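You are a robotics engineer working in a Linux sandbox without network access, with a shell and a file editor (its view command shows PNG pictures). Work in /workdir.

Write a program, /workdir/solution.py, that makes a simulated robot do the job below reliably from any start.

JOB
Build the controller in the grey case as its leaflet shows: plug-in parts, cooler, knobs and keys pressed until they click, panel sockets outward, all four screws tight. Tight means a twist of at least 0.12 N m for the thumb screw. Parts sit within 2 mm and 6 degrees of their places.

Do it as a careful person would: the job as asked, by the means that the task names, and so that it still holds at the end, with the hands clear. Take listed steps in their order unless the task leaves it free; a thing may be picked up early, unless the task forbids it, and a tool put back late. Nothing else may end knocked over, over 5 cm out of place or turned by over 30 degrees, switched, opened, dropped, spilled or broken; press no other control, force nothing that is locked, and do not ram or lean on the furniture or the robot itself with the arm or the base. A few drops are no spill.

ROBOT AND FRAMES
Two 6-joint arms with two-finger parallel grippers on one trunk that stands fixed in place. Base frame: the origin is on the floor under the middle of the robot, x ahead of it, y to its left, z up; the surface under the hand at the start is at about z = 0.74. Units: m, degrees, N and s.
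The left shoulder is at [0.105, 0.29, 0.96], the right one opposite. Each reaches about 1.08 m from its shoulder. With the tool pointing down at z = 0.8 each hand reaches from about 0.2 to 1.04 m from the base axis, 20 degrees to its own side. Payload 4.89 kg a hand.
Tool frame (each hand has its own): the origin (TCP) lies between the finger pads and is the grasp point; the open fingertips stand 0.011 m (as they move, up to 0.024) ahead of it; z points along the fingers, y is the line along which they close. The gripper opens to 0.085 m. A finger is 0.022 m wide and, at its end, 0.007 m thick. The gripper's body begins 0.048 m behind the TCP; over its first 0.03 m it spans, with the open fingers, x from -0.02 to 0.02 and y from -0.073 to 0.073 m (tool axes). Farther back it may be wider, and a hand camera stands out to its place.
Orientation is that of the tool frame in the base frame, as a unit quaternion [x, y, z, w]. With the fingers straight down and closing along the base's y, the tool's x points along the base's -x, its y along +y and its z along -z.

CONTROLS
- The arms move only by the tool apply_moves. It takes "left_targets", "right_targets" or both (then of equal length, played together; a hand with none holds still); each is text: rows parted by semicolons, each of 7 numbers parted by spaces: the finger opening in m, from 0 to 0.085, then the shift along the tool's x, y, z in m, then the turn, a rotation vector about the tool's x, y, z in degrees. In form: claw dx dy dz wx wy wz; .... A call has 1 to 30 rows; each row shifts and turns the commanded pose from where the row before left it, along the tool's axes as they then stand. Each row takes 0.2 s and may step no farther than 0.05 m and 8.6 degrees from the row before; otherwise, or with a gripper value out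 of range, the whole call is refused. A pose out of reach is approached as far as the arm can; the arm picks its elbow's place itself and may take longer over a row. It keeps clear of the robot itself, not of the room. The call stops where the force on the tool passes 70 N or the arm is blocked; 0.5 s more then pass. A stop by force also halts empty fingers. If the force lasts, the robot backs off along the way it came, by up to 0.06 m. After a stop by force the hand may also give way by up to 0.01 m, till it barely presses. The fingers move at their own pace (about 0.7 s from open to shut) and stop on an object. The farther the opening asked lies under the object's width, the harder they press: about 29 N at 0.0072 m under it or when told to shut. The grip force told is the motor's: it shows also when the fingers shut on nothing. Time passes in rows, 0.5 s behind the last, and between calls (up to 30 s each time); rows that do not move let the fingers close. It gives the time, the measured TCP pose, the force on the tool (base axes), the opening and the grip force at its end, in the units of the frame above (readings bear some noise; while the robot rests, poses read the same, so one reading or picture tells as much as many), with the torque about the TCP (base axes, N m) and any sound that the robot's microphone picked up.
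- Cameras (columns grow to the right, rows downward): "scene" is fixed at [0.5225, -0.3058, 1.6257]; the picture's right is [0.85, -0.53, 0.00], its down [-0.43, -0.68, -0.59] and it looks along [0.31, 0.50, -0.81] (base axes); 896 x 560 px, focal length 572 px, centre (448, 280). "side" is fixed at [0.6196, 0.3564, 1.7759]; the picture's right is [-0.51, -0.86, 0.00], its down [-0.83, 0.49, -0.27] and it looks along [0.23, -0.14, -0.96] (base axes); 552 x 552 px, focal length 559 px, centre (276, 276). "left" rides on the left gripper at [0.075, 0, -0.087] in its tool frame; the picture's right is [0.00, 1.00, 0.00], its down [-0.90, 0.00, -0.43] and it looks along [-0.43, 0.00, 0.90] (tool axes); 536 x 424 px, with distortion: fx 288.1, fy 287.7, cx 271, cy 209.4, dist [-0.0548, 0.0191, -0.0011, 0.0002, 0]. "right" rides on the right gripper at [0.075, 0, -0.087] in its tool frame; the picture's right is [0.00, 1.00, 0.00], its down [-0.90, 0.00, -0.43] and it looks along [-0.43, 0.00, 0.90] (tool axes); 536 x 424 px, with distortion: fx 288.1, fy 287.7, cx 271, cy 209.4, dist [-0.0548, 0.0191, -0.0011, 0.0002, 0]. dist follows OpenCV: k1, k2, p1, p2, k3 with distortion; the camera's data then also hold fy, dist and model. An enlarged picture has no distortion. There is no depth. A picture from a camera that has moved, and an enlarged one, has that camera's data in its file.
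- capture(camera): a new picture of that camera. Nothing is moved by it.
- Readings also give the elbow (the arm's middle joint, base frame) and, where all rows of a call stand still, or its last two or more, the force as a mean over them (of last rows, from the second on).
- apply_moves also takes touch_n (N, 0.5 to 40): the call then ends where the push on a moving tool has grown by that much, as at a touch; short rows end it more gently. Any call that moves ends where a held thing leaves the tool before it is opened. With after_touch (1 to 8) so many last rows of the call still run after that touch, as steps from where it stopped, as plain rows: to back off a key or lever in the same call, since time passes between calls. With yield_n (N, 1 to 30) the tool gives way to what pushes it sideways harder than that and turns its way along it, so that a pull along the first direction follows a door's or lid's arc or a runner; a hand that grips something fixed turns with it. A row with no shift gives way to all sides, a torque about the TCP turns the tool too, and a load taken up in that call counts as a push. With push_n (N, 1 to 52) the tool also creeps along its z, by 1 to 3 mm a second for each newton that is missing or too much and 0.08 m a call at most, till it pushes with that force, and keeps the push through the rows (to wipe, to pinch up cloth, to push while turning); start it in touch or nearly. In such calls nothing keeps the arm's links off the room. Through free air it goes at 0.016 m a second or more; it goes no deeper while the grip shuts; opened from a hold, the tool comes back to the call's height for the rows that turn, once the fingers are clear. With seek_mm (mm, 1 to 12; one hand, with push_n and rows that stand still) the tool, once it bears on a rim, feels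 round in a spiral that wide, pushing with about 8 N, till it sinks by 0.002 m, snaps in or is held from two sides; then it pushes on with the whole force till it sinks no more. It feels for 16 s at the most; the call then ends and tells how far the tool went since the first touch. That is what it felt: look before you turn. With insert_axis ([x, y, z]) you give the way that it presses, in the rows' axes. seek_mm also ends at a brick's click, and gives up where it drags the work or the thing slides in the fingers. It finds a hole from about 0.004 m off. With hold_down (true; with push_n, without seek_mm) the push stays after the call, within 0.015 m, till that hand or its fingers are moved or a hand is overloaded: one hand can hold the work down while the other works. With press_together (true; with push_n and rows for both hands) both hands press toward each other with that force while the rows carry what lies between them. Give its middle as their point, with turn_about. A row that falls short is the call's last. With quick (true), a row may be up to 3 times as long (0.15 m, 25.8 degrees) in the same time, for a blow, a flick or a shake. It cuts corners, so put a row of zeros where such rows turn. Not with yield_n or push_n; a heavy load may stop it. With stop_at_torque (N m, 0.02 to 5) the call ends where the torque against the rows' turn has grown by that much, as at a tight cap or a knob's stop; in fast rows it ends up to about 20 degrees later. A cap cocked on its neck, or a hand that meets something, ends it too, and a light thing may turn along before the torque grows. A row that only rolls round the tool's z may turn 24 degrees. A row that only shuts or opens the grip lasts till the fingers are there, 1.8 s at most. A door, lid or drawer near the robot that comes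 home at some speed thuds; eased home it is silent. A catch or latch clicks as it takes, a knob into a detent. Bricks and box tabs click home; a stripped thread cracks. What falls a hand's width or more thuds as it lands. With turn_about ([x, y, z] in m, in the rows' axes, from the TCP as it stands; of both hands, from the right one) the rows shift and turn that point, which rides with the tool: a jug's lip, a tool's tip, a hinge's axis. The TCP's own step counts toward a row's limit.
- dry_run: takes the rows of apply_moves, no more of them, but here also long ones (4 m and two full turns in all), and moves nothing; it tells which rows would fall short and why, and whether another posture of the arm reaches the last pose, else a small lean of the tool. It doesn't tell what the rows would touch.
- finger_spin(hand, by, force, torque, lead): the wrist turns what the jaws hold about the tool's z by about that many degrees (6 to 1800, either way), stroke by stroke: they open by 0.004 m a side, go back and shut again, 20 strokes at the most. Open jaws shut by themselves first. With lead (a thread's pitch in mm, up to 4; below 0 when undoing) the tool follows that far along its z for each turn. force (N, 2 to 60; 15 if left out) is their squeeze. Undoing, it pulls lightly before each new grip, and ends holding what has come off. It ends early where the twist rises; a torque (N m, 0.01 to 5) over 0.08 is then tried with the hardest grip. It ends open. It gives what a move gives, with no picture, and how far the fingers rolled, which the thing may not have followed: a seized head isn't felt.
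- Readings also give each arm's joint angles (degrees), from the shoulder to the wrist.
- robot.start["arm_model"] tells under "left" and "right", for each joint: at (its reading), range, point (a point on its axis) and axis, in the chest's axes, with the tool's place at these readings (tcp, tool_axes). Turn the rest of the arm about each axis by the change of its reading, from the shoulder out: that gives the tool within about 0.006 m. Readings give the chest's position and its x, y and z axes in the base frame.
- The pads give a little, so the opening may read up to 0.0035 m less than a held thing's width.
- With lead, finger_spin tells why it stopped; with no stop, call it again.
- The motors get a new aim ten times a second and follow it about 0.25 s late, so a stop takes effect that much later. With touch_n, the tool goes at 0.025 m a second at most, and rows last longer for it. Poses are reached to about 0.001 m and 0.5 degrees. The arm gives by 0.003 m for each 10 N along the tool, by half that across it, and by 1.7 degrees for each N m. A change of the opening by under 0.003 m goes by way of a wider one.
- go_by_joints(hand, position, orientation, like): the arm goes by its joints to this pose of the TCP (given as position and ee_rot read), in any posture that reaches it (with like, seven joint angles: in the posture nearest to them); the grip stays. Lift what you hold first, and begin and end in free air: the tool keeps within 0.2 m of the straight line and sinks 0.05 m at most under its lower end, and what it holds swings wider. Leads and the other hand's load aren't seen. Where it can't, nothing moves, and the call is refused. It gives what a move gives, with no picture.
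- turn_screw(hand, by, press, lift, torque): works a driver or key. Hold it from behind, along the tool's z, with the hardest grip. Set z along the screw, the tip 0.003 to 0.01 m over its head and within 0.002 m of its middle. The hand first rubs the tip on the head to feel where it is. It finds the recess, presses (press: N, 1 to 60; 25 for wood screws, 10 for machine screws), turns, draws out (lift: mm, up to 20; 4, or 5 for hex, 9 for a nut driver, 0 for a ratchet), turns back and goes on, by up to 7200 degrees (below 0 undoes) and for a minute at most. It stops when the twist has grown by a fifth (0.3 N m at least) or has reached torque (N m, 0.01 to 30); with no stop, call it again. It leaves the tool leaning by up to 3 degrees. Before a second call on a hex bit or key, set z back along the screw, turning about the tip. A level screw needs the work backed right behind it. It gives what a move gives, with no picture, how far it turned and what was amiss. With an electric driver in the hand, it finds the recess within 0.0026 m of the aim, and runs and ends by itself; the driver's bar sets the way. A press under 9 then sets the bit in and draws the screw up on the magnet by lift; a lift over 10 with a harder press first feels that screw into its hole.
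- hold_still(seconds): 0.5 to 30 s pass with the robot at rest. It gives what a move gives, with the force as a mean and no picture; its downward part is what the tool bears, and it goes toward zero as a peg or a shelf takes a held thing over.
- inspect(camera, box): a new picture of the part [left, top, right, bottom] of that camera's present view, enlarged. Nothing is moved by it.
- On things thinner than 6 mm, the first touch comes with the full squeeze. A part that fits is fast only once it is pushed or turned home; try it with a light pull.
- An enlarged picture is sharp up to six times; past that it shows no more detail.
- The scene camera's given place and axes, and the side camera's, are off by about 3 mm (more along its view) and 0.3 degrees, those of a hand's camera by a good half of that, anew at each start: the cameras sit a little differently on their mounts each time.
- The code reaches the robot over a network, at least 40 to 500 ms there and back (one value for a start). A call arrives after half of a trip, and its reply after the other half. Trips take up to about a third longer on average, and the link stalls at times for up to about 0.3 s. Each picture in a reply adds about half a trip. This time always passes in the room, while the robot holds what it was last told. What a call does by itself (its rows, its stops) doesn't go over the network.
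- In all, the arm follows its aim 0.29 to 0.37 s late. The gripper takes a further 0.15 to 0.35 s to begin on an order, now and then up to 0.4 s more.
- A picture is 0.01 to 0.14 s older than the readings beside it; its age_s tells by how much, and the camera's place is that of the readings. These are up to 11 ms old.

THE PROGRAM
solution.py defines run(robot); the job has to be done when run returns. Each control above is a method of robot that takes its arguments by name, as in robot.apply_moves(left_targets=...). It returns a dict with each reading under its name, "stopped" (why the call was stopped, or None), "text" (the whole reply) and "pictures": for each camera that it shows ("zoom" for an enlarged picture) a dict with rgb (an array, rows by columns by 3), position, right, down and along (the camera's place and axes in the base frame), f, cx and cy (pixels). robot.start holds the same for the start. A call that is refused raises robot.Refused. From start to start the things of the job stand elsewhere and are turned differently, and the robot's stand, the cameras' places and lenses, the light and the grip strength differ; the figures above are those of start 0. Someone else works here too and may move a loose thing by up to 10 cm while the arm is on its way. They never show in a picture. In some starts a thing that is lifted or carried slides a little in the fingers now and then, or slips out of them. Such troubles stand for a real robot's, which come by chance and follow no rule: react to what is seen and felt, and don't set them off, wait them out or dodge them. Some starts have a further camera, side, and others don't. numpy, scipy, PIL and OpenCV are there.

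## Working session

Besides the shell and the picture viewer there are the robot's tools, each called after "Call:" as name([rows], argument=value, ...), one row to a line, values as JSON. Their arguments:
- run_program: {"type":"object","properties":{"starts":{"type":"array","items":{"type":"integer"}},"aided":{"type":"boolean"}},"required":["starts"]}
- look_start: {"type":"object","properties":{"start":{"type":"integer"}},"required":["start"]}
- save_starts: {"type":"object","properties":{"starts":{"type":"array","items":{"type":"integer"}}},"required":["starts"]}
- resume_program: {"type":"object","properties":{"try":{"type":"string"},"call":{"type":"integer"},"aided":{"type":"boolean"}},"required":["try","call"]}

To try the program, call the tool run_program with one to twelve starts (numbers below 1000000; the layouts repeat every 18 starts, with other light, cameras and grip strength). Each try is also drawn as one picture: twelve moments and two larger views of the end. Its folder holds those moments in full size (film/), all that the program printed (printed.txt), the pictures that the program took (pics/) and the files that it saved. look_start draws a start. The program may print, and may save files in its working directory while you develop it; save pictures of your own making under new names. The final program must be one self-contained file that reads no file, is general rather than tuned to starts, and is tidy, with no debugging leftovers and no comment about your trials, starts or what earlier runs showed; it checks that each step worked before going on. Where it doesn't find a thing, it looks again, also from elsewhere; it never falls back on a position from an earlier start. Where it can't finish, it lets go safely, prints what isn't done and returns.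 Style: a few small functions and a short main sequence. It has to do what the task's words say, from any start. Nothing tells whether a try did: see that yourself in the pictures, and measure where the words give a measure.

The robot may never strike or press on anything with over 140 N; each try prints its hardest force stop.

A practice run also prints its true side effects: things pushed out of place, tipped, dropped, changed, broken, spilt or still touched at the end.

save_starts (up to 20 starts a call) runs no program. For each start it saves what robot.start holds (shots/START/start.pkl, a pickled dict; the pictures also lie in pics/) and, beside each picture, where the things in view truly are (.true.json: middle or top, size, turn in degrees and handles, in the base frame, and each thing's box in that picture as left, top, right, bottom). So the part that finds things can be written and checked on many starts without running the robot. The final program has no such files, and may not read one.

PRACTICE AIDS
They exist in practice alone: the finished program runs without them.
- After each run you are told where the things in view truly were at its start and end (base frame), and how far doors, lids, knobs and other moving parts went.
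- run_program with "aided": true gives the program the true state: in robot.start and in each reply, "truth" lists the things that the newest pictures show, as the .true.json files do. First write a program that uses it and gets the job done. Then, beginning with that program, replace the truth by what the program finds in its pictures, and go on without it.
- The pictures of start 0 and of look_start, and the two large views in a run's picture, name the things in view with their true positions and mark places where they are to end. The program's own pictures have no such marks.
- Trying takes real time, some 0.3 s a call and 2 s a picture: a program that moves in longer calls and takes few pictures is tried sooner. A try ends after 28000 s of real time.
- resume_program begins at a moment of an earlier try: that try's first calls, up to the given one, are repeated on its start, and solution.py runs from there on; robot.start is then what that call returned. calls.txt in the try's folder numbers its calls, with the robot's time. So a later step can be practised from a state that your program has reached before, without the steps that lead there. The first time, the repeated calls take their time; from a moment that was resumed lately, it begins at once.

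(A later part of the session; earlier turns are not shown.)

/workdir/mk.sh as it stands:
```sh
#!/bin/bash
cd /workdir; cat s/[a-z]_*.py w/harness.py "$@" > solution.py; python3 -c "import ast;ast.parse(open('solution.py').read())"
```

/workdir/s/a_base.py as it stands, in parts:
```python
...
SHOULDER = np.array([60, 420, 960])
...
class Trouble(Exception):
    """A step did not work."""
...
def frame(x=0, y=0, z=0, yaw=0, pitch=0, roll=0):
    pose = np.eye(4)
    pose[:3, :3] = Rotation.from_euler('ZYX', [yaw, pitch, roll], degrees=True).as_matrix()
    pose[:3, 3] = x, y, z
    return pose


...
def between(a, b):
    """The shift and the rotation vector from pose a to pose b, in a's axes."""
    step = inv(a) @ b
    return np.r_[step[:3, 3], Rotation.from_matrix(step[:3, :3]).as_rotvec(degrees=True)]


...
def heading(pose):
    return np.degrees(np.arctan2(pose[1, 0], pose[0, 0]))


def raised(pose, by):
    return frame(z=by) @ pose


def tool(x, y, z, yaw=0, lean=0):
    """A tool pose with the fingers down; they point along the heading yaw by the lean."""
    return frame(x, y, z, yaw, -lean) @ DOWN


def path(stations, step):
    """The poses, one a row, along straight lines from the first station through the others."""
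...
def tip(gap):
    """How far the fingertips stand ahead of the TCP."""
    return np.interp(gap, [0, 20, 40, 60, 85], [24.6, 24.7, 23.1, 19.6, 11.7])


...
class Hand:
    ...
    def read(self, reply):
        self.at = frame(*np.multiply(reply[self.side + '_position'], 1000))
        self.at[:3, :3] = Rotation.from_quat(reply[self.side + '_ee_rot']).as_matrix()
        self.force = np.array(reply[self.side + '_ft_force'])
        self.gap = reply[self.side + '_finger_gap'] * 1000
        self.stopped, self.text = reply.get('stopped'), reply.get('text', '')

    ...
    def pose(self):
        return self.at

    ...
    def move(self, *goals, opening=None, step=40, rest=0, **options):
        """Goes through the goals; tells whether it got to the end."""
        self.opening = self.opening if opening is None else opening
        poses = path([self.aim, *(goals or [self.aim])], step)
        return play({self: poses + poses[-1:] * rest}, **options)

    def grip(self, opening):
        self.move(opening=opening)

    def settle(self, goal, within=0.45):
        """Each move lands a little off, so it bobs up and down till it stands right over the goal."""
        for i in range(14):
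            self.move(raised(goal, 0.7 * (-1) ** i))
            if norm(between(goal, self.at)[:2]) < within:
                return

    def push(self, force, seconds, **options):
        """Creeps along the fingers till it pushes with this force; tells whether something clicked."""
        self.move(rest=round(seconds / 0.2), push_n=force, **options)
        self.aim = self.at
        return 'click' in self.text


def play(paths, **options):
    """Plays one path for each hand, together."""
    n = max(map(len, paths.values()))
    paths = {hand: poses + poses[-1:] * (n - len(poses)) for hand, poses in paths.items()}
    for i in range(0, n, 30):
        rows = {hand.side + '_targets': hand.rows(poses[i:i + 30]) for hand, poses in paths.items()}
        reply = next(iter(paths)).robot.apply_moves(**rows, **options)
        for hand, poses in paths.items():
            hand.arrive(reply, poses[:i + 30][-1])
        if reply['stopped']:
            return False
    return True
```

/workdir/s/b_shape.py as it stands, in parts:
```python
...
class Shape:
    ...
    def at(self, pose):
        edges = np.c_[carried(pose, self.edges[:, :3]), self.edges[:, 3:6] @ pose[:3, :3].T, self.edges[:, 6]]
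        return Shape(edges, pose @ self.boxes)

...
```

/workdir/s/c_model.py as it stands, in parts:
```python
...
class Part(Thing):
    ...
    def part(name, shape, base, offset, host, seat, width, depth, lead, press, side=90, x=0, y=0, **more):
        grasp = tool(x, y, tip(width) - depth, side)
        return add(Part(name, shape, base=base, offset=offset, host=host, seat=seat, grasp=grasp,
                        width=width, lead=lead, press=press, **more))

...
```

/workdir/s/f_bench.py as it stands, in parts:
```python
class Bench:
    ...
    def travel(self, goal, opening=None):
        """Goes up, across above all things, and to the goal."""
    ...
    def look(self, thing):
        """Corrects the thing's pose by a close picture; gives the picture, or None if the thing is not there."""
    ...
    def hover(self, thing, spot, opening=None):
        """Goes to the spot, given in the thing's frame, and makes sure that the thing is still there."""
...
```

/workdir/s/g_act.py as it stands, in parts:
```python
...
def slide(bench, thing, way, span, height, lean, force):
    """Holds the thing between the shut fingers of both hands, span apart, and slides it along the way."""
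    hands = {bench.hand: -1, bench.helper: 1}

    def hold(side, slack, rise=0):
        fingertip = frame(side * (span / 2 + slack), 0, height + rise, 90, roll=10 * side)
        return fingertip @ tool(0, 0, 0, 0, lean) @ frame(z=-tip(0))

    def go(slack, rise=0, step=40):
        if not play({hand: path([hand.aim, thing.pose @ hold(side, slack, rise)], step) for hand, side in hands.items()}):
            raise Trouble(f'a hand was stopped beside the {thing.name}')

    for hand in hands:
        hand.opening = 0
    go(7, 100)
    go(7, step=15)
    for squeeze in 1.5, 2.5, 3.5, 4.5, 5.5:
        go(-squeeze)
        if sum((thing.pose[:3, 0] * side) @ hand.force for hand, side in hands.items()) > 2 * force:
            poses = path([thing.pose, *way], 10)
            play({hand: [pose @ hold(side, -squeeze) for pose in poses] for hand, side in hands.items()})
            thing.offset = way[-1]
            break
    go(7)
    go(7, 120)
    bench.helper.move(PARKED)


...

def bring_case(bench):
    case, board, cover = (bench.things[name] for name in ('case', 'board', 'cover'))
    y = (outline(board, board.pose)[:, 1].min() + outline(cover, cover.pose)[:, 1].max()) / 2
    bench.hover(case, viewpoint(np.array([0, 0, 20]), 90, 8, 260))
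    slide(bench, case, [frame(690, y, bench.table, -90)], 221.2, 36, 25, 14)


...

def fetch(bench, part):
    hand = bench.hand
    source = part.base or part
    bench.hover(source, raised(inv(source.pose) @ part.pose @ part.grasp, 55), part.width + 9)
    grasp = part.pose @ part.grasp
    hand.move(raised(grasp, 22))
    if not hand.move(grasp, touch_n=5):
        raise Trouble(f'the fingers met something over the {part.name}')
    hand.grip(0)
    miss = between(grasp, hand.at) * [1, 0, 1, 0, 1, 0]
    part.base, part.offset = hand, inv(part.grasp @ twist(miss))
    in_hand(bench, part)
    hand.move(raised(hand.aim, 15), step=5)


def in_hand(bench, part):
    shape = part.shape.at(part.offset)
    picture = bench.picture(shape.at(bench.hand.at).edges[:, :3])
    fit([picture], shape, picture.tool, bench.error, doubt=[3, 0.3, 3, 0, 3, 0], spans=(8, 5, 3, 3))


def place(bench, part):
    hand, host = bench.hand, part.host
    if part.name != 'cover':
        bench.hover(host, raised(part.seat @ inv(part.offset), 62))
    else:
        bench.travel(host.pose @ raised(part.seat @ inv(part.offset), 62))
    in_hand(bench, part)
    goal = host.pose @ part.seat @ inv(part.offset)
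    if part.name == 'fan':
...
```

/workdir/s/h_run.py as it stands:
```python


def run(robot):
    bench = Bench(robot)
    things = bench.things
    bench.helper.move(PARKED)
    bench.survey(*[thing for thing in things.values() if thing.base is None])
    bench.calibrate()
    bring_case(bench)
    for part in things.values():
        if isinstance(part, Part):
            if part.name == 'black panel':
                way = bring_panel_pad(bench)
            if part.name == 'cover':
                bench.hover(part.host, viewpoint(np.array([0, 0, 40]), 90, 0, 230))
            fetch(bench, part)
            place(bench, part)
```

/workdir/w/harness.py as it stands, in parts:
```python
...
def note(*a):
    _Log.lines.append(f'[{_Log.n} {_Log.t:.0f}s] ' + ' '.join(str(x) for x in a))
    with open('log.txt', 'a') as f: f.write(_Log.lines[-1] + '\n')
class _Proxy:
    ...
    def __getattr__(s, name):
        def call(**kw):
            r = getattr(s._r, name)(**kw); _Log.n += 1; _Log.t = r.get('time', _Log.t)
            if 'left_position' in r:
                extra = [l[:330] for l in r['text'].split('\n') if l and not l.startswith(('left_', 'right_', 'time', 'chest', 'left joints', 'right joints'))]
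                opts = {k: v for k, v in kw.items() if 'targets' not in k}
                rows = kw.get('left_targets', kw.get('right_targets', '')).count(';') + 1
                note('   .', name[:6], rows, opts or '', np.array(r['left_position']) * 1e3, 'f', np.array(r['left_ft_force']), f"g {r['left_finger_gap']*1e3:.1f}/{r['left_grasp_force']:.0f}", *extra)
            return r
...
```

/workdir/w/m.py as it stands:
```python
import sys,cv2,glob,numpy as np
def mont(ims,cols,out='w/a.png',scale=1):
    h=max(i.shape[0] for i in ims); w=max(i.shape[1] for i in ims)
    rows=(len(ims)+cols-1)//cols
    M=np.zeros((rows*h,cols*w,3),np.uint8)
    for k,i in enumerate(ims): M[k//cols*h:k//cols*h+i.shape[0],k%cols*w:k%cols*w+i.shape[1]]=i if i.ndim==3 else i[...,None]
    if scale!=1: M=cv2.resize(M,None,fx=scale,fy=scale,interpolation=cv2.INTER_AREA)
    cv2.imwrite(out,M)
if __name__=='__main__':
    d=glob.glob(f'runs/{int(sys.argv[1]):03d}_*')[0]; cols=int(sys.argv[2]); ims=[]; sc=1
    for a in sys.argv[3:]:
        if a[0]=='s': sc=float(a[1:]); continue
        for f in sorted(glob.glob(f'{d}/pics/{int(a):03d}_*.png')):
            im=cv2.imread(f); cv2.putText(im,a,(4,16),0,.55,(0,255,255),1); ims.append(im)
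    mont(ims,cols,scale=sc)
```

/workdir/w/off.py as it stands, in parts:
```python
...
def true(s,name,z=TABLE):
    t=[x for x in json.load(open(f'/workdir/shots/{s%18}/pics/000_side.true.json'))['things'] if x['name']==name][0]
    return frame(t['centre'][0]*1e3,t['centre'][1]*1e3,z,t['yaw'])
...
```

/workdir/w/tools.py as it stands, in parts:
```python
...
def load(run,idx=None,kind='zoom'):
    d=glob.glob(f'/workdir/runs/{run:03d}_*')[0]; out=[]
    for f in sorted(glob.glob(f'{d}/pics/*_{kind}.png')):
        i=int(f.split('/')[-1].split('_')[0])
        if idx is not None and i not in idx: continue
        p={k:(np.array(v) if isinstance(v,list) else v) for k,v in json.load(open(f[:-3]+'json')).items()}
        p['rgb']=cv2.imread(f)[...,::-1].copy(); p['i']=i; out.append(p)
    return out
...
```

```bash
cd /workdir; cat w/off.py; ls shots/0 shots/0/pics; python3 - <<'EOF'
import json,glob,numpy as np
for s in range(18):
    T={}
    for f in glob.glob(f'shots/{s}/pics/*.true.json'):
        d=json.load(open(f)); d=d if isinstance(d,list) else d.get('things',d)
        for t in d: T.setdefault(t['name'],t)
    def r(n):
        if n not in T: return '   -   '
        t=T[n]; m=np.array(t.get('middle',t.get('top')))*1000
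        return f"{np.hypot(m[0]-60,m[1]-420):4.0f}"
    def p(n):
        if n not in T: return '-'
        t=T[n]; m=np.array(t.get('middle',t.get('top')))*1000
        return f"({m[0]:4.0f},{m[1]:4.0f},{[v for k,v in t.items() if 'turn' in k][0]:5.0f})"
    print(s,[r(n) for n in ('case fan','radio card','input card','backup battery','power brick')],p('controller case'),p('main board'),p('power brick'),p('input panel'),p('controller cover'))
print(T.keys()); print(T['controller case'])
EOF
```

```text
import glob,json,sys,os,time
sys.path.insert(0,'/workdir/w')
for _f in sorted(glob.glob('/workdir/s/[a-e]_*.py')): exec(open(_f).read())
from m import mont
np.set_printoptions(precision=2,suppress=True,linewidth=200)
def pics(d,gaps=None):
    out=[]
    for i,f in enumerate(sorted(glob.glob(d+'/*_zoom.png'))):
        data=json.load(open(f[:-3]+'json')); data['rgb']=cv2.imread(f)[...,::-1]
        p=Picture(data,gaps(i) if gaps else 0); p.raw=data['rgb'][...,::-1].copy(); p.name=os.path.basename(f)[:3]; out.append(p)
    return out
def true(s,name,z=TABLE):
    t=[x for x in json.load(open(f'/workdir/shots/{s%18}/pics/000_side.true.json'))['things'] if x['name']==name][0]
    return frame(t['centre'][0]*1e3,t['centre'][1]*1e3,z,t['yaw'])
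def draw(p,shape,pose,error,around=Shape(),im=None):
    im=p.raw.copy() if im is None else im; S=shape.at(pose); k=p.shows(S.edges[:,:3],error,around+S)
    if not k.any(): return im
    c,_=profiles(p,shape,pose,error,around,3); o,h=peaks(c)
    for u,oo,hh in zip(p.project(S.edges[k,:3],error),o,h): cv2.circle(im,(int(u[0]*8),int(u[1]*8)),9,(0,255,0) if abs(oo)<1 and hh>3 else (0,0,255),-1,cv2.LINE_AA,3)
    return im
def xyz(T): return np.r_[T[:3,3],heading(T)]
G13=lambda i:0 if i<9 else 36
CAL=np.array([10,10,3,0,0,5,2,2,2,.3,.3,.3,.6])
shots/0:
pics
start.pkl

shots/0/pics:
000_left.json
000_left.png
000_left.true.json
000_right.json
000_right.png
000_right.true.json
000_scene.json
000_scene.png
000_scene.true.json
000_side.json
000_side.png
000_side.true.jsonTraceback (most recent call last):
  File "<stdin>", line 15, in <module>
  File "<stdin>", line 9, in r
TypeError: unsupported operand type(s) for *: 'NoneType' and 'int'
```

```bash
cd /workdir; python3 - <<'EOF'
import json,glob,numpy as np
for s in range(18):
    T={}
    for f in glob.glob(f'shots/{s}/pics/*.true.json'):
        for t in json.load(open(f))['things']: T.setdefault(t['name'],t)
    def r(n):
        if n not in T: return '   -   '
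        m=np.array(T[n]['centre'])*1000
        return f"{np.hypot(m[0]-60,m[1]-420):4.0f}"
    def p(n):
        if n not in T: return '-'
        m=np.array(T[n]['centre'])*1000
        return f"({m[0]:4.0f},{m[1]:4.0f},{T[n]['yaw']:5.0f})"
    print(s,*[r(n) for n in ('case fan','radio card','input card','backup battery','power brick')],p('controller case'),p('main board'),p('power brick'),p('input panel'),p('controller cover'))
print(T.keys()); 
for k in T: print(T[k])
EOF
```

```text
0  911  882  895  860  844 ( 807, 179, -112) ( 671, 461,  -91) ( 903, 453,  -70) ( 905, -78,  -87) ( 704, -98,  -79)
1  913  885  898  862  847 ( 808, 203,  -74) ( 701, 454, -101) ( 906, 455,  -70) ( 889, -43,  -91) ( 687, -70,  -79)
2  870  893  880  817  828 ( 861, 184,  -97) ( 677, 459,  -66) ( 888, 423, -105) ( 916, -84,  -88) ( 723, -86,  -85)
3  896  865  880  846  828 ( 824, 205,  -89) ( 683, 474,  -86) ( 887, 467,  -67) ( 930, -32,  -99) ( 722, -57,  -78)
4  904  928  915  852  864 ( 816, 204,  -95) ( 670, 447,  -78) ( 923, 453, -103) ( 925, -40,  -79) ( 704, -88,  -75)
5  881  894  886  828  833 ( 892, 187, -105) ( 707, 425,  -81) ( 892, 454,  -96) ( 883, -95,  -87) ( 688,-105,  -96)
6  881  857  868  830  816 ( 897, 179,  -65) ( 664, 396,  -83) ( 875, 460,  -72) ( 943, -89,  -97) ( 754, -94,  -87)
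7  873  888  880  820  827 ( 875, 180, -104) ( 670, 494,  -94) ( 886, 457,  -97) ( 945, -97,  -98) ( 706, -83,  -72)
8  880  921  899  830  851 ( 839, 214,  -82) ( 664, 397,  -92) ( 910, 455, -115) ( 903, -93,  -92) ( 710,-108,  -96)
9  881  912  895  829  844 ( 875, 166,  -84) ( 668, 390,  -79) ( 904, 391, -112) ( 917, -88,  -89) ( 696,-117, -105)
10  883  881  881  831  827 ( 884, 190,  -78) ( 687, 387, -110) ( 887, 436,  -87) ( 905, -89, -107) ( 696, -50,  -82)
11  900  862  879  851  830 ( 879, 149,  -90) ( 668, 423,  -82) ( 890, 405,  -66) ( 902, -76,  -91) ( 678, -42,  -79)
12  864  887  874  811  821 ( 864, 181,  -83) ( 674, 379,  -84) ( 881, 402, -106) ( 923,-101,  -87) ( 686, -71, -111)
13  905  884  893  854  841 ( 858, 180,  -72) ( 646, 463,  -94) ( 901, 435,  -75) ( 903, -85,  -94) ( 704,-104,  -78)
14  862  863  861  808  807 ( 803, 185,  -75) ( 689, 418,  -91) ( 867, 437,  -90) ( 938, -70,  -78) ( 686, -70, -108)
15  909  875  890  860  841 ( 817, 199,  -96) ( 644, 376,  -88) ( 900, 449,  -66) ( 917, -81,  -75) ( 699, -46,  -97)
16  860  858  858  807  804 ( 886, 206,  -76) ( 677, 465,  -77) ( 864, 447,  -86) ( 903, -99,  -90) ( 680, -80, -107)
17  911  919  914  857  860 ( 851, 182, -112) ( 711, 428,  -78) ( 920, 423,  -95) ( 909, -95,  -89) ( 700, -86,  -91)
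dict_keys(['controller case', 'main board', 'case fan', 'input panel', 'output panel', 'controller cover', 'plug-in relay', 'power brick', 'radio card', 'input card', 'backup battery', 'processor cooler', 'key cap', 'thumb screw'])
{'name': 'controller case', 'centre': [0.851, 0.182, 0.764], 'size': [0.2, 0.148, 0.048], 'yaw': -112.0, 'tilt': 0, 'foot_top_z': [0.74, 0.788], 'box': [216, 244, 349, 359]}
{'name': 'main board', 'centre': [0.711, 0.428, 0.78], 'size': [0.164, 0.104, 0.053], 'yaw': -78.0, 'tilt': 0, 'foot_top_z': [0.754, 0.807], 'box': [282, 121, 375, 214]}
{'name': 'case fan', 'centre': [0.97, 0.371, 0.763], 'size': [0.01, 0.04, 0.04], 'yaw': -95.0, 'tilt': 0, 'foot_top_z': [0.743, 0.783], 'box': [392, 270, 413, 294]}
{'name': 'input panel', 'centre': [0.909, -0.095, 0.764], 'size': [0.187, 0.007, 0.042], 'yaw': -89.0, 'tilt': 1, 'foot_top_z': [0.743, 0.785], 'box': [143, 392, 227, 468]}
{'name': 'output panel', 'centre': [0.953, -0.094, 0.764], 'size': [0.187, 0.007, 0.042], 'yaw': -89.0, 'tilt': 1, 'foot_top_z': [0.743, 0.785], 'box': [158, 409, 242, 486]}
{'name': 'controller cover', 'centre': [0.7, -0.086, 0.764], 'size': [0.2, 0.148, 0.02], 'yaw': -91.0, 'tilt': 0, 'foot_top_z': [0.754, 0.774], 'box': [46, 274, 184, 406]}
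{'name': 'plug-in relay', 'centre': [0.924, 0.471, 0.761], 'size': [0.021, 0.016, 0.029], 'yaw': -5.0, 'tilt': 0, 'foot_top_z': [0.747, 0.776], 'box': [416, 221, 432, 238]}
{'name': 'power brick', 'centre': [0.92, 0.423, 0.759], 'size': [0.032, 0.02, 0.025], 'yaw': -95.0, 'tilt': 0, 'foot_top_z': [0.747, 0.772], 'box': [393, 235, 414, 255]}
{'name': 'radio card', 'centre': [0.978, 0.467, 0.761], 'size': [0.008, 0.036, 0.028], 'yaw': -95.0, 'tilt': 0, 'foot_top_z': [0.747, 0.775], 'box': [435, 243, 451, 261]}
{'name': 'input card', 'centre': [0.974, 0.419, 0.761], 'size': [0.008, 0.036, 0.028], 'yaw': 85.0, 'tilt': 0, 'foot_top_z': [0.747, 0.775], 'box': [415, 258, 430, 276]}
{'name': 'backup battery', 'centre': [0.916, 0.375, 0.762], 'size': [0.029, 0.015, 0.031], 'yaw': -95.0, 'tilt': 0, 'foot_top_z': [0.747, 0.778], 'box': [376, 252, 392, 267]}
{'name': 'processor cooler', 'centre': [0.866, 0.466, 0.764], 'size': [0.042, 0.022, 0.022], 'yaw': -95.0, 'tilt': 0, 'foot_top_z': [0.753, 0.775], 'box': [390, 200, 409, 219]}
{'name': 'key cap', 'centre': [0.861, 0.414, 0.759], 'size': [0.015, 0.015, 0.013], 'yaw': -95.0, 'tilt': 0, 'foot_top_z': [0.753, 0.766], 'box': [374, 221, 382, 231]}
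{'name': 'thumb screw', 'centre': [0.859, -0.008, 0.754], 'size': [0.016, 0.016, 0.022], 'yaw': -89.0, 'tilt': 0, 'foot_top_z': [0.743, 0.765], 'box': [200, 370, 210, 380]}
```

```bash
cd /workdir; python3 - <<'EOF'
import re
p='s/a_base.py'; s=open(p).read()
old=s[s.index("    def push(self"):s.index("def play(")]
new='''    def push(self, force, seconds, **options):
        """Creeps along the fingers till it pushes with this force, then eases off; tells whether something clicked."""
        self.move(rest=round(seconds / 0.2), push_n=force, **options)
        clicked = 'click' in self.text or 'snap' in self.text
        for _ in range(3):
            if self.force @ self.at[:3, 2] < -2.5:
                self.move(rest=6, push_n=1)
        self.aim = self.at
        return clicked


'''
s=s.replace(old,new); open(p,'w').write(s)

p='s/g_act.py'; s=open(p).read()
old=s[s.index("    for squeeze in 1.5"):s.index("    go(7)\n")]
new='''    for squeeze in 2, 4, 5.5, 7:
        go(-squeeze)
        if sum((thing.pose[:3, 0] * side) @ hand.force for hand, side in hands.items()) > 2 * force:
            break
    poses = path([thing.pose, *way], 8)
    play({hand: [pose @ hold(side, -squeeze) for pose in poses] for hand, side in hands.items()})
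    thing.offset = way[-1]
'''
s=s.replace(old,new).replace("221.2, 36, 25, 14)","221.2, 36, 25, 11)")
old=s[s.index("def place("):]
new='''def bring_parts_pad(bench):
    """Draws the pad nearer by the power brick, which sits in its middle, if its far row is hard to reach."""
    hand, pad, brick = bench.hand, bench.things['parts pad'], bench.things['power brick']
    far = max(norm(t.pose[:2, 3] - SHOULDER[:2]) for t in bench.things.values() if t.base is pad)
    if far > 890:
        take_hold(bench, brick)
        shift = frame(-min(far - 885, 40))
        hand.move(shift @ hand.aim, step=5, rest=1)
        pad.offset = shift @ pad.offset
        hand.grip(brick.width + 9)
        hand.move(raised(hand.aim, 40))


def place(bench, part):
    hand, host = bench.hand, part.host
    if part.name != 'cover':
        bench.hover(host, raised(part.seat @ inv(part.offset), 62))
    else:
        bench.travel(host.pose @ raised(part.seat @ inv(part.offset), 62))
    in_hand(bench, part)
    goal = host.pose @ part.seat @ inv(part.offset)
    if part.name == 'fan':
        hand.move(raised(host.pose @ frame(-3) @ part.seat @ inv(part.offset), 62))
        hand.move(raised(host.pose @ frame(-3) @ part.seat @ inv(part.offset), part.lead + 4), step=15)
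    else:
        hand.move(raised(goal, part.lead + 5), step=15)
    hand.settle(raised(goal, part.lead + 3))
    note('over', between(goal, hand.at))
    clicked = hand.push(10, 1.6 + part.lead / 14)
    note('light', between(goal, hand.at), clicked)
    if not clicked and (part.press or between(goal, hand.at)[2] < -1.5) and not part.name.startswith('screw'):
        clicked = hand.push(part.press or 12, 1, seek_mm=3)
        note('hard', between(goal, hand.at), clicked)
    in_hand(bench, part)
    if part.name.startswith('screw'):
        for i in range(2):
            hand.read(bench.robot.finger_spin(hand='left', by=1800, torque=0.16, lead=1))
            hand.aim = hand.at
            note('spin', between(goal, hand.at))
    part.base, part.offset = host, part.seat
    hand.grip(part.width + 8)
    if part.press and not clicked:
        top = part.pose @ frame(*part.grasp[:2, 3]) @ tool(0, 0, tip(0), heading(part.grasp) + 180)
        hand.move(raised(top, 12), rest=1)
        hand.grip(0)
        clicked = hand.push(40, 3)
        note('top', between(top, hand.at), clicked)
    hand.move(raised(hand.aim, 50), rest=1)
    bench.look(host)
'''
s=s.replace(old,new)
old=s[s.index("def fetch("):s.index("    miss = between(grasp")]
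new='''def take_hold(bench, part):
    hand = bench.hand
    source = part.base or part
    bench.hover(source, raised(inv(source.pose) @ part.pose @ part.grasp, 55), part.width + 9)
    grasp = part.pose @ part.grasp
    hand.move(raised(grasp, 22))
    if not hand.move(grasp, touch_n=5):
        raise Trouble(f'the fingers met something over the {part.name}')
    hand.grip(0)


def fetch(bench, part):
    hand = bench.hand
    take_hold(bench, part)
    grasp = part.pose @ part.grasp
'''
s=s.replace(old,new)
open(p,'w').write(s)
p='s/h_run.py'; s=open(p).read()
s=s.replace("    bring_case(bench)\n","    bring_case(bench)\n    bring_parts_pad(bench)\n"); open(p,'w').write(s)
p='w/harness.py'; s=open(p).read()
s=s.replace('''{r['left_grasp_force']:.0f}", *extra)''','''{r['left_grasp_force']:.0f}", *(['R', np.array(r['right_position']) * 1e3, np.array(r['right_ft_force'])] if 'right_targets' in kw else []), *extra)''')
s=s.replace("l[:330]","l[:500]")
open(p,'w').write(s)
EOF
./mk.sh
```

```text
(no output)
```

Call:
run_program(starts=[6,4])

```text
start 6: the program ran to its end; ended at 131 s after 72 calls; force stops 0; side effects: wj ctrl cell is still touched; picture: runs/017_start6/film.png
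truly, at the start (base frame, m): controller case middle [0.897, 0.179, 0.764], turned -65.0 degrees; main board middle [0.664, 0.396, 0.78], turned -83.0 degrees; case fan middle [0.941, 0.431, 0.763], turned -72.0 degrees; input panel middle [0.943, -0.089, 0.764], turned -97.0 degrees; output panel middle [0.987, -0.094, 0.764], turned -97.0 degrees; controller cover middle [0.754, -0.094, 0.764], turned -87.0 degrees; plug-in relay middle [0.859, 0.505, 0.761], turned 18.0 degrees; power brick middle [0.875, 0.46, 0.759], turned -72.0 degrees; radio card middle [0.911, 0.522, 0.761], turned -72.0 degrees; input card middle [0.926, 0.477, 0.761], turned 108.0 degrees; backup battery middle [0.89, 0.414, 0.762], turned -72.0 degrees; processor cooler middle [0.808, 0.477, 0.764], turned -72.0 degrees; key cap middle [0.824, 0.428, 0.759], turned -72.0 degrees; key cap middle [0.836, 0.392, 0.759], turned -72.0 degrees; thumb screw middle [0.905, 0.003, 0.754], turned -97.0 degrees; thumb screw middle [0.901, -0.03, 0.754], turned -97.0 degrees
truly, at the end (base frame, m): controller case middle [0.695, 0.157, 0.764], turned -90.0 degrees; main board middle [0.694, 0.158, 0.781], turned -89.0 degrees; case fan middle [0.941, 0.431, 0.763], turned -72.0 degrees; input panel middle [0.943, -0.089, 0.764], turned -97.0 degrees; output panel middle [0.987, -0.094, 0.764], turned -97.0 degrees; controller cover middle [0.754, -0.094, 0.764], turned -87.0 degrees; plug-in relay middle [0.859, 0.505, 0.761], turned 18.0 degrees; power brick middle [0.875, 0.46, 0.759], turned -72.0 degrees; radio card middle [0.911, 0.522, 0.761], turned -72.0 degrees; input card middle [0.926, 0.477, 0.761], turned 108.0 degrees; backup battery middle [0.739, 0.451, 1.045], turned -90.0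 degrees; processor cooler middle [0.808, 0.477, 0.764], turned -72.0 degrees; key cap middle [0.824, 0.428, 0.759], turned -72.0 degrees; key cap middle [0.836, 0.392, 0.759], turned -72.0 degrees; thumb screw middle [0.905, 0.003, 0.754], turned -97.0 degrees; thumb screw middle [0.901, -0.03, 0.754], turned -97.0 degrees
TROUBLE the case is not to be seen

start 4: the program ran to its end; ended at 302 s after 190 calls; force stops 0; side effects: none; picture: runs/017_start4/film.png
truly, at the start (base frame, m): controller case middle [0.816, 0.204, 0.764], turned -95.0 degrees; main board middle [0.67, 0.447, 0.78], turned -78.0 degrees; case fan middle [0.964, 0.394, 0.763], turned -103.0 degrees; input panel middle [0.925, -0.04, 0.764], turned -79.0 degrees; output panel middle [0.968, -0.031, 0.764], turned -79.0 degrees; controller cover middle [0.704, -0.088, 0.764], turned -75.0 degrees; plug-in relay middle [0.933, 0.5, 0.761], turned -13.0 degrees; power brick middle [0.923, 0.453, 0.759], turned -103.0 degrees; radio card middle [0.986, 0.488, 0.761], turned -103.0 degrees; input card middle [0.975, 0.441, 0.761], turned 77.0 degrees; backup battery middle [0.912, 0.406, 0.762], turned -103.0 degrees; processor cooler middle [0.875, 0.503, 0.764], turned -103.0 degrees; key cap middle [0.863, 0.452, 0.759], turned -103.0 degrees; key cap middle [0.854, 0.415, 0.759], turned -103.0 degrees; thumb screw middle [0.86, 0.036, 0.754], turned -79.0 degrees; thumb screw middle [0.867, 0.003, 0.754], turned -79.0 degrees
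truly, at the end (base frame, m): controller case middle [0.693, 0.192, 0.764], turned -91.0 degrees; main board middle [0.692, 0.193, 0.777], turned -91.0 degrees; case fan middle [0.931, 0.394, 0.763], turned -103.0 degrees; input panel middle [0.925, -0.04, 0.764], turned -79.0 degrees; output panel middle [0.968, -0.031, 0.764], turned -79.0 degrees; controller cover middle [0.704, -0.088, 0.764], turned -75.0 degrees; plug-in relay middle [0.689, 0.248, 0.768], turned -90.0 degrees; power brick middle [0.725, 0.248, 0.766], turned -91.0 degrees; radio card middle [0.723, 0.208, 0.768], turned -90.0 degrees; input card middle [0.723, 0.176, 0.769], turned 90.0 degrees; backup battery middle [0.724, 0.138, 0.769], turned -90.0 degrees; processor cooler middle [0.842, 0.502, 0.764], turned -104.0 degrees; key cap middle [0.83, 0.452, 0.759], turned -103.0 degrees; key cap middle [0.822, 0.415, 0.759], turned -103.0 degrees; thumb screw middle [0.86, 0.036, 0.754], turned -79.0 degrees; thumb screw middle [0.867, 0.003, 0.754], turned -79.0 degrees
TROUBLE the parts pad is not where it was seen
```

```bash
cd /workdir; cat > w/lg <<'EOF'
#!/bin/bash
# lg run [from] [to]: compact log
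cd /workdir; awk -v a=${2:-0} -v b=${3:-99999} '{n=substr($1,2)+0; if (n>=a && n<=b) print}' runs/$1*/log.txt | sed -E 's/the force on the tool changed by as much as was asked; the commanded pose now lies on the row.s line, as far along as the tool got/TOUCH/; s/ +/ /g; s/\[ /[/g; s/apply_ //' | cut -c1-${W:-260}
EOF
chmod +x w/lg; w/lg 017_start6 17 66; echo; w/lg 017_start4 17 190 | grep -v ' \. 1 \[.* g [0-9.]*/2[0-9]$'
```

```text
[17 35s] fit look [3.11 -1.62 0. 0. 0. 1.06] 0.87 
[17 35s] == slide case
[18 40s] . 20 [835.6 284. 899.9] f [0.1 0.4 0.7] g 0.2/23 R [945.9 66.1 888.9] [0.2 0.2 0.9]
[19 42s] . 7 [833.7 282.9 798.5] f [0.2 0. -0.1] g 0.2/23 R [940.5 64.5 799.1] [0.4 -0.2 0.1]
[20 43s] . 1 [837.7 276.6 797.6] f [-3.5 8. 1.5] g 0.2/23 R [937.5 69.9 800.3] [-0.1 -3. -0.6]
[21 44s] . 1 [838. 275.8 797.6] f [-5.2 10. 2. ] g 0.2/23 R [938. 69.5 800.3] [1.9 -7.4 -0.7]
[22 45s] . 1 [838.2 275.5 797.6] f [-8.1 13.1 1.9] g 0.2/24 R [938.4 69.6 800.5] [5.5 -9.4 -1. ]
[23 52s] . 27 [680.8 271.7 795.4] f [0.4 10.7 -2.4] g 0.2/23 R [680.4 42.7 798.3] [1.6 -10.6 -1.3]
[24 53s] . 1 [680.6 279.8 796.4] f [-0.9 0.5 0. ] g 0.2/24 R [679.1 34.2 799.2] [0.2 -0.4 0.5]
[25 54s] . 4 [675.1 283.8 918.1] f [-1.2 -0.5 -0.8] g 0.2/23 R [676.7 37.7 918.8] [-0.3 0.2 0.1]
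[26 58s] . 16 [675.3 283.7 918.2] f [-0.4 0.2 -0.1] g 0.2/23 R [402.5 -499.4 1046.9] [-0.9 0. 0.1]
[26 58s] == fetch board
[27 60s] . 6 [660.9 392.7 841.3] f [-0.4 -0.2 -0.7] g 38.7/0
[28 60s] fit look [0.28 0.12 0. 0. 0. 0.01] 0.96 
[29 62s] . 1 [660. 394.7 805.6] f [0.5 0.9 0.7] g 38.7/0
[30 64s] . 1 {'touch_n': 5} [656.2 394.5 783.7] f [0.3 -0.5 -0.4] g 38.7/0
[31 65s] . 1 [656.2 394.7 783.9] f [-0.5 -0.5 0.7] g 29.9/29
[32 65s] fit in_hand [0.27 -0.71 0.62 -0. 0.55 0. ] 0.61 
[33 67s] . 4 [655.9 393.8 798.7] f [-0.8 -0.3 -0.3] g 29.9/29
[33 67s] == place board
[34 70s] . 10 [681.6 158.8 842.4] f [0.2 -0.5 -1.9] g 29.9/28
[35 70s] fit look [4.23 5.36 0. 0. 0. 0.55] 0.78 
[36 70s] fit in_hand [0.16 -0.82 0.74 0. 0.79 -0. ] 0.58 
[37 72s] . 4 [685.5 154.9 792.4] f [0.7 0.6 -0.1] g 29.9/29
[38 73s] . 1 [687.6 156.2 792.5] f [0.5 0.2 -1.5] g 29.9/29
[38 73s] over [-0.17 0.41 -12.5 0.23 0.09 -0.25]
[39 76s] . 12 {'push_n': 10} [687.9 155.9 788.5] f [-1.9 0.8 8.7] g 29.9/29
[40 79s] . 7 {'push_n': 1} [687.9 155.6 788.8] f [-0.2 -0.7 0.1] g 29.9/29
[40 79s] light [-0.45 -0.19 -8.8 0.34 0.09 -0.14] False
[41 87s] . 6 {'push_n': 12, 'seek_mm': 3} [687.6 158.8 783.4] f [0.3 -0.9 1.2] g 29.9/28 the left tool went since the first touch: [-0.0006, 0.0032, -0.0052] stopped in row 6 (left hand): it sank and bears again, or is held from two sides; the commanded pose i
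[41 87s] hard [-0.15 3.01 -3.4 1.15 -1.85 -0.49] False
[42 87s] fit in_hand [0.48 -0.82 0.03 0. -0.22 0. ] 0.65 
[43 88s] . 1 [687.6 158.7 783.5] f [0.1 0.4 -0.4] g 38.8/0
[44 90s] . 3 [688.1 158.7 834. ] f [0.1 -0.6 -0.3] g 38.8/0
[45 90s] fit look [-0.85 1.26 0. 0. 0. 0.82] 0.54 
[45 90s] == fetch battery
[46 94s] . 13 [886.6 417.4 840.3] f [-0.1 -0.6 0.2] g 38.8/0
[47 94s] fit look [4.22 -1.83 0. 0. 0. 0.82] 0.89 
[48 95s] . 1 [892.9 414.6 807.9] f [0.6 -0.7 0.1] g 38.8/0
[49 97s] . 1 {'touch_n': 5} [890.2 413.2 786.2] f [-0.9 0. -0.6] g 38.8/0
[50 98s] . 1 [890.4 413.3 786.4] f [0.2 -0.7 0.5] g 29.3/29
[51 98s] fit in_hand [0.49 0.02 -0.45 -0. -0.32 0. ] 0.65 
[52 100s] . 3 [892.1 412.7 802.2] f [-0.4 0.1 -0.5] g 29.3/29
[52 100s] == place battery
[53 104s] . 13 [730. 98.3 856.3] f [-0.8 0.7 -0.7] g 29.3/29
[54 104s] fit look [-1.91 0.37 0. 0. 0. 1.85] 0.37 
[55 107s] . 10 [695.7 -59. 1129.6] f [0.5 0. -0.6] g 29.3/29
[57 109s] . 7 [704.8 183.4 1129.5] f [0.4 -0.8 -0.2] g 29.3/29
[59 112s] . 8 [696.7 447.8 1132.7] f [-0.4 -1.3 -0.2] g 29.3/29
[60 112s] fit find [3.96 -9.75 0. 0. 0. 2. ] 0.32 
[60 112s] fit find [4.48 12.68 0. 0. 0. 5.29] 0.18 
[60 112s] fit find [-7.64 14.58 0. 0. 0. 9.82] 0.06 
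[61 116s] . 3 [641.5 449.4 1140. ] f [0.3 -1. -0.7] g 29.3/29
[63 118s] . 8 [640.1 179.8 1140.2] f [0.5 0. -0.9] g 29.3/29
[65 121s] . 7 [642.5 -59.3 1139.9] f [0. 1. -0.5] g 28.7/29
[66 121s] fit find [3.02 -12.7 0. 0. 0. 0.81] 0.29 
[66 121s] fit find [-21.23 -17.39 0. 0. 0. -15.69] 0.20 
[66 121s] fit find [-0.23 -0.59 0. 0. 0. 1.43] 0.53 

[17 35s] fit look [-0.4 0.8 0. 0. 0. 0.3] 0.90 
[17 35s] == slide case
[18 41s] . 18 [817.6 325.4 898. ] f [-0.1 -0.7 -0.2] g 0.0/19 R [790.4 78.6 897.6] [-0.2 0. -0.3]
[19 44s] . 7 [817.6 324.6 798.2] f [0.3 -0.3 0.1] g 0.0/19 R [795.2 85.2 796.2] [-0.6 -1.2 0.6]
[20 45s] . 1 [815.8 318.8 798.1] f [2.2 7.1 0.6] g 0.0/18 R [795.6 90.3 796.9] [-2.1 -6.2 -0.2]
[21 46s] . 1 [815.9 318.8 798.2] f [-0.9 12.3 -0.1] g 0.0/19 R [795.8 90.5 796.9] [-4.2 -12.7 2.3]
[22 50s] . 16 [680.9 306.7 797.4] f [2.1 12.6 -1.4] g 0.0/18 R [680.5 77.7 796.1] [-0.4 -13.4 -3.3]
[23 51s] . 1 [681. 314.2 797.3] f [0.3 0.3 -0.9] g 0.0/19 R [680.4 71. 798.8] [0.1 -0.3 -0.8]
[24 53s] . 4 [678. 313.7 917.6] f [0. -0.4 -0.8] g 0.0/19 R [679.8 68.9 916.6] [0.1 0.5 -0.1]
[25 57s] . 17 [678.2 313.7 917.6] f [0.4 1. -0.4] g 0.0/18 R [400.9 -495.5 1049.1] [-0.3 -0.5 -0.4]
[26 60s] . 10 [918.6 451.7 839.9] f [0. -0.2 0. ] g 40.8/0
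[27 60s] fit look [-0.19 0.42 0. 0. 0. 0.36] 0.89 
[28 61s] . 1 [922. 452.1 801.6] f [-0.1 -0.6 -0.2] g 40.8/0
[29 63s] . 1 {'touch_n': 5} [921. 452.9 782.3] f [-0.1 0.9 0.9] g 40.5/0
[31 67s] . 10 [885.3 453.2 782.5] f [5.7 0.5 2.6] g 32.0/23
[32 69s] . 1 [885.3 453.3 782.6] f [0.7 0.6 1. ] g 41.0/0
[33 70s] . 1 [883.1 455.6 822.4] f [-0.1 0.7 0.4] g 41.2/0
[33 70s] == fetch board
[34 73s] . 10 [663.4 446.4 840.7] f [-0.8 1.1 0.6] g 39.3/0
[35 73s] fit look [0.19 -0.06 0. 0. 0. -0.04] 0.94 
[36 74s] . 1 [662.7 445. 803.9] f [0.8 -0.3 0. ] g 39.3/0
[37 76s] . 1 {'touch_n': 5} [663.4 443.9 782.2] f [0. 0.1 -0.3] g 39.3/0
[39 78s] fit in_hand [-0.89 -0.27 0.36 0. 0.01 -0. ] 0.82 
[40 79s] . 4 [664. 443.5 796.2] f [0. -0.5 -2.1] g 30.1/23
[40 79s] == place board
[41 82s] . 11 [683.1 188.3 838.6] f [-1.1 -0.5 -1.1] g 30.1/23
[42 82s] fit look [-0.75 1.6 0. 0. 0. -0.37] 0.97 
[43 82s] fit in_hand [-0.89 -0.26 0.33 0. -0.02 -0. ] 0.81 
[44 84s] . 4 [686.7 193.9 793.6] f [0.2 -1.2 -0.6] g 30.1/23
[53 93s] over [0.14 0.15 -12.4 0.23 0.01 -0.14]
[54 96s] . 12 {'push_n': 10} [686. 192.2 779.1] f [-2.7 0.7 8. ] g 30.1/23
[55 98s] . 7 {'push_n': 1} [686. 192.2 779.1] f [-1.9 -0.2 1. ] g 30.1/22
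[55 98s] light [-0.02 -0.15 -0.8 0.12 0.13 -0.02] False
[56 98s] fit in_hand [-0.93 -0.16 0.15 0. -0. 0. ] 0.85 
[57 100s] . 1 [686. 192.2 779.2] f [-0.9 -0.2 -0.6] g 38.2/0
[58 101s] . 3 [686.2 192.1 828.3] f [0.1 -0.4 0.2] g 38.2/0
[59 101s] fit look [-0.03 0.07 0. 0. 0. 0.04] 0.88 
[59 101s] == fetch battery
[60 105s] . 12 [869.9 405. 841. ] f [-0.5 0.3 1. ] g 38.2/0
[61 105s] fit look [-1.63 5.44 0. 0. 0. 0.14] 0.58 
[62 106s] . 1 [875.3 408.1 807.1] f [0.3 -1.3 -1.2] g 38.2/0
[63 108s] . 1 {'touch_n': 5} [877.3 406.7 787.6] f [-0.4 -0.5 0. ] g 38.2/0
[65 109s] fit in_hand [2.45 -0.07 -3.49 -0. 2.21 0. ] 0.50 
[66 111s] . 3 [877.5 405.5 802.1] f [-0.1 -0.1 -0.1] g 28.7/23
[66 111s] == place battery
[67 114s] . 12 [725. 136.4 856.1] f [-0.2 -0.4 0.3] g 28.7/23
[68 114s] fit look [0.08 -0.02 0. 0. 0. 0.1 ] 0.80 
[69 114s] fit in_hand [0.92 -0.04 -0.76 -0. -1.56 0. ] 0.43 
[70 116s] . 4 [724.3 139.6 806. ] f [-0.9 0.3 -0.3] g 28.7/23
[72 118s] over [0.26 0.26 -9.4 -0. -0.13 0.01]
[73 121s] . 11 {'push_n': 10} [723.2 138.3 797.4] f [-2.5 -1.8 10.5] g 28.7/23
[74 123s] . 7 {'push_n': 1} [723.2 138.6 797.3] f [-0.8 -2.6 0.4] g 28.7/23
[74 123s] light [0.86 0.46 -3.5 0.23 -0.13 0.01] False
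[75 130s] . 6 {'push_n': 30, 'seek_mm': 3} [722.2 137.5 794.2] f [-0.4 -1.3 1.7] g 28.7/23 the left tool went since the first touch: [-0.001, -0.001, -0.0031] heard: snap stopped in row 6 (left hand): it sank and bears again, or is held from two sides; the com
[75 130s] hard [1.86 -0.65 -0.4 -0.57 -0.93 -0.68] True
[76 130s] fit in_hand [0.95 0.05 -1.86 0. 0.3 -0. ] 0.39 
[77 132s] . 1 [722.2 137.5 794.2] f [0.5 0.1 0.8] g 37.2/0
[78 133s] . 3 [722.4 138.3 843.9] f [-0.1 0. -0.5] g 37.2/0
[79 133s] fit look [-0.1 -0.51 0. 0. 0. -0.09] 0.78 
[79 133s] == fetch power brick
[80 137s] . 12 [889.5 452.1 837.9] f [-0.6 -0.1 0.7] g 41.3/0
[81 137s] fit look [-0. 0.21 0. 0. 0. -0.05] 0.58 
[82 138s] . 1 [887.2 453.6 804.2] f [0.1 -0.5 0.2] g 41.3/0
[83 140s] . 1 {'touch_n': 5} [887. 453.6 781.7] f [0.1 0.5 0. ] g 41.3/0
[85 141s] fit in_hand [-0.11 -0.12 0.34 0. -0.7 -0. ] 0.93 
[86 143s] . 4 [886. 453.8 795.1] f [0.3 0.5 -0.4] g 32.1/22
[86 143s] == place power brick
[87 146s] . 11 [722.8 248.9 849.9] f [0. -0.5 0. ] g 32.1/22
[88 146s] fit look [0.61 0.49 0. 0. 0. -0.02] 0.81 
[89 146s] fit in_hand [-0.22 -0.12 0.36 0. -0.49 0. ] 0.83 
[90 148s] . 4 [723.3 247.5 801.2] f [-0.4 0.5 -0.4] g 32.1/22
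[93 151s] over [-0.15 -0.37 -11. 0.23 0.11 0.01]
[94 154s] . 11 {'push_n': 10} [724.4 247.7 791.5] f [-1.6 0.5 9.9] g 32.1/23
[95 156s] . 7 {'push_n': 1} [724.4 247.7 791.5] f [0. 0. 3.2] g 32.1/23
[96 158s] . 7 {'push_n': 1} [724.4 247.7 791.5] f [-0.1 -0.4 1.7] g 32.1/23
[96 158s] light [-0.75 0.14 -3.7 0.11 0.11 0.01] False
[97 163s] . 6 {'push_n': 30, 'seek_mm': 3} [724.3 248.5 788.4] f [-0.3 0.6 2.7] g 32.1/23 the left tool went since the first touch: [-0.0001, 0.0009, -0.0031] heard: snap stopped in row 6 (left hand): it sank and bears again, or is held from two sides; the com
[98 165s] . 7 {'push_n': 1} [724.3 248.5 788.4] f [0.2 -0.3 0.2] g 32.1/23
[98 165s] hard [-0.64 0.93 -0.6 0.11 -0.46 0.01] True
[99 165s] fit in_hand [-0.32 -0.13 -0.25 -0. 0.39 0. ] 0.65 
[100 167s] . 1 [724.3 248.5 788.4] f [0. 0.6 -0.8] g 39.9/0
[101 168s] . 3 [726.1 248.7 839. ] f [-0.2 -0.2 -0.1] g 39.9/0
[102 168s] fit look [-0.36 0.17 0. 0. 0. 0.17] 0.83 
[102 168s] == fetch relay
[103 172s] . 13 [896.2 502.8 838. ] f [-0.2 0.2 0.1] g 30.1/0
[104 172s] fit look [-0.05 1.25 0. 0. 0. 0.33] 0.67 
[105 173s] . 1 [899.9 499.7 808.2] f [0.4 0.3 0.3] g 30.1/0
[106 175s] . 1 {'touch_n': 5} [898.2 501.1 786. ] f [0. 0.1 0.2] g 30.1/0
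[108 176s] fit in_hand [-0.71 -0.15 1.15 -0. 0.56 0. ] 0.85 
[109 178s] . 4 [900.4 498.4 800.9] f [-0.9 -0.2 0.1] g 21.2/23
[109 178s] == place relay
[110 182s] . 14 [689.2 248.1 853.4] f [-0.4 0. 0.2] g 21.2/23
[111 182s] fit look [-0.22 0.12 0. 0. 0. -0.04] 0.81 
[112 182s] fit in_hand [-0.68 -0.1 1.05 -0. 0.79 0. ] 0.70 
[113 184s] . 4 [689.5 247.1 802.8] f [0.3 0.5 -0.4] g 21.2/23
[114 185s] over [-0.08 0.15 -10.2 0.23 0.28 0.13]
[115 188s] . 11 {'push_n': 10} [689.4 248.6 796. ] f [0. -0.6 9.2] g 21.2/23
[116 190s] . 7 {'push_n': 1} [689.4 248.6 796. ] f [2.5 -0.8 2.4] g 21.2/23
[116 190s] light [-0.5 0.25 -3.7 0.23 -0.06 0.13] False
[117 196s] . 6 {'push_n': 30, 'seek_mm': 3} [690.8 247.7 792.8] f [-0.1 0.3 1.7] g 21.2/23 the left tool went since the first touch: [0.0012, -0.0008, -0.0029] heard: snap stopped in row 6 (left hand): it sank and bears again, or is held from two sides; the co
[117 196s] hard [-1.91 -0.64 -0.51 -0.23 0.62 0.13] True
[118 196s] fit in_hand [-0.5 -0.04 0.76 0. 0.55 -0. ] 0.69 
[119 197s] . 1 [690.8 247.8 791.9] f [0.2 0.4 -0.7] g 28.6/0
[120 198s] . 3 [692. 248.4 842.5] f [0.1 0.7 0. ] g 29.1/0
[121 198s] fit look [0.66 0.49 0. 0. 0. -0.22] 0.77 
[121 198s] == fetch red card
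[122 202s] . 11 [942.3 441.7 837.8] f [0.4 -0.1 0.7] g 17.1/0
[123 202s] fit look [0.34 0.27 0. 0. 0. -0.02] 0.68 
[124 203s] . 1 [942.5 441.6 806.3] f [-0.6 0.8 0.7] g 17.1/0
[125 205s] . 1 {'touch_n': 5} [939.9 443.3 783.4] f [-0.4 -0.6 0.3] g 17.1/0
[127 206s] fit in_hand [0.82 -0.13 -1.25 -0. 0.6 -0. ] 1.00 
[128 208s] . 3 [941.6 441.6 797.2] f [0. 0. -0.6] g 7.7/23
[128 208s] == place red card
[129 211s] . 13 [720.7 175.8 853.5] f [-0.3 1. 0. ] g 7.7/22
[130 211s] fit look [-0.25 -0.78 0. 0. 0. 0.05] 0.68 
[131 211s] fit in_hand [1.04 -0.24 -1.59 0. 0.59 -0. ] 0.84 
[132 213s] . 4 [721.2 174. 799.8] f [0.2 0.6 0.2] g 7.7/23
[137 218s] over [0.1 0.16 -10.9 -0. -0.11 0.08]
[138 221s] . 11 {'push_n': 10} [721.6 176.1 790.6] f [0.2 0.2 7.2] g 7.7/22 heard: snap
[139 223s] . 7 {'push_n': 1} [721. 176.2 790.8] f [2.6 -0.5 0.4] g 7.7/23
[139 223s] light [-0.41 0.46 -1.8 0.11 -0.34 0.08] True
[140 223s] fit in_hand [1.01 -0.23 -1.6 0. 0.52 -0. ] 0.75 
[141 225s] . 1 [720.8 176. 789.5] f [-0.5 1.3 0.4] g 16.0/0
[142 226s] . 3 [720.4 175.1 840.1] f [0.6 0.1 0.9] g 16.0/0
[143 226s] fit look [-0.7 -0.45 0. 0. 0. 0.04] 0.61 
[143 226s] == fetch blue card
[144 230s] . 13 [953.3 490.9 837.7] f [1.1 -0.1 0.1] g 17.7/0
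[145 230s] fit look [-0.82 0.48 0. 0. 0. 0.21] 0.60 
[146 231s] . 1 [953.7 488.6 805.7] f [-0.2 0.2 -1.2] g 17.7/0
[147 233s] . 1 {'touch_n': 5} [951.9 487.2 784.5] f [-0.9 0. -0.6] g 17.7/0
[149 234s] fit in_hand [0.14 -0.27 -0.25 0. 1.05 0. ] 0.82 
[150 236s] . 3 [951.1 486.6 799. ] f [0.1 0. 0.3] g 8.0/22
[150 236s] == place blue card
[151 239s] . 14 [719.5 207.9 854.6] f [0.3 0.3 0.1] g 8.0/23
[152 239s] fit look [0.19 -0.12 0. 0. 0. 0.04] 0.73 
[153 239s] fit in_hand [1.21 -0.24 -2.07 -0. 0.6 -0. ] 0.76 
[154 241s] . 4 [723.8 208.8 802.5] f [1.3 -0.3 -0.2] g 8.0/23
[157 244s] over [-0.31 -0.29 -9. -0. -0.12 0.17]
[158 247s] . 11 {'push_n': 10} [723.2 207.9 793.4] f [-0.1 -0.1 9. ] g 8.0/23
[159 249s] . 7 {'push_n': 1} [723.3 207.9 793.4] f [-0.4 0.3 3.1] g 8.0/23
[160 252s] . 7 {'push_n': 1} [723.1 208. 793.4] f [3.1 -1.1 -1. ] g 8.0/23
[160 252s] light [-0.9 -0.28 -3.2 0.11 -0.34 0.17] False
[161 254s] . 6 {'push_n': 30, 'seek_mm': 3} [724. 208.1 790.7] f [-0.2 -0.2 4.3] g 8.0/23 the left tool went since the first touch: [0.0007, -0.0002, -0.0028] heard: snap stopped in row 6 (left hand): it sank and bears again, or is held from two sides; the com
[162 256s] . 7 {'push_n': 1} [724. 208.1 790.7] f [-0.2 0. 0.9] g 8.0/23
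[162 256s] hard [-1.79 -0.18 -0.5 -0.46 0.92 -0.06] True
[163 256s] fit in_hand [-0.15 -0.18 0.48 -0. 0.51 -0. ] 0.94 
[164 258s] . 1 [724. 208. 789.6] f [-0.3 0.3 -0.1] g 16.0/0
[165 259s] . 3 [725.7 208.6 839.3] f [-0.2 0.3 0.4] g 16.0/0
[166 259s] fit look [0.01 0.12 0. 0. 0. -0.03] 0.69 
[166 259s] == fetch fan
[167 264s] . 16 [931.9 400.4 843.4] f [0.3 0.5 -0.1] g 49.2/0
[168 264s] fit look [1.71 -0.56 0. 0. 0. -0.87] 0.55 
[169 268s] . 15 [698.5 451. 1129.5] f [-0.8 -0.3 -0.3] g 49.2/0
[171 270s] . 8 [695.8 178.8 1130.9] f [0.1 -0.5 0. ] g 49.2/0
[173 272s] . 7 [699. -58.8 1132.2] f [-0.5 -0.9 0.7] g 49.2/0
[174 272s] fit find [-0.24 1.14 0. 0. 0. -0.45] 0.65 
[175 278s] . 17 [936.2 403.2 840.1] f [0.4 0. -0.9] g 49.2/0
[176 278s] fit look [1.56 1.18 0. 0. 0. 0.25] 0.41 
[177 282s] . 15 [697.9 445.9 1130. ] f [-0.5 -0.2 -0.2] g 49.2/0
[179 285s] . 8 [696.9 177.5 1131.1] f [0.2 -0.2 0.3] g 49.2/0
[181 287s] . 7 [699.9 -55. 1130.3] f [-1. -0.6 0.3] g 49.2/0
[182 287s] fit find [-0.06 1.15 0. 0. 0. -0.42] 0.64 
[183 293s] . 17 [930.5 403. 844.4] f [-0.5 0.6 0.4] g 49.2/0
[184 293s] fit look [1.04 1.2 0. 0. 0. 0.24] 0.39 
[185 297s] . 15 [701.1 447.1 1130.4] f [-0.1 0. -0.2] g 49.2/0
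[187 300s] . 8 [695.7 181.7 1125.5] f [0.2 1.1 -0.5] g 49.2/0
[189 302s] . 8 [701.6 -58.2 1131.2] f [-0.5 0. -0.3] g 49.2/0
[190 302s] fit find [0.11 1.31 0. 0. 0. -0.47] 0.65 
[190 302s] TROUBLE the parts pad is not where it was seen
[190 302s] real 392
```

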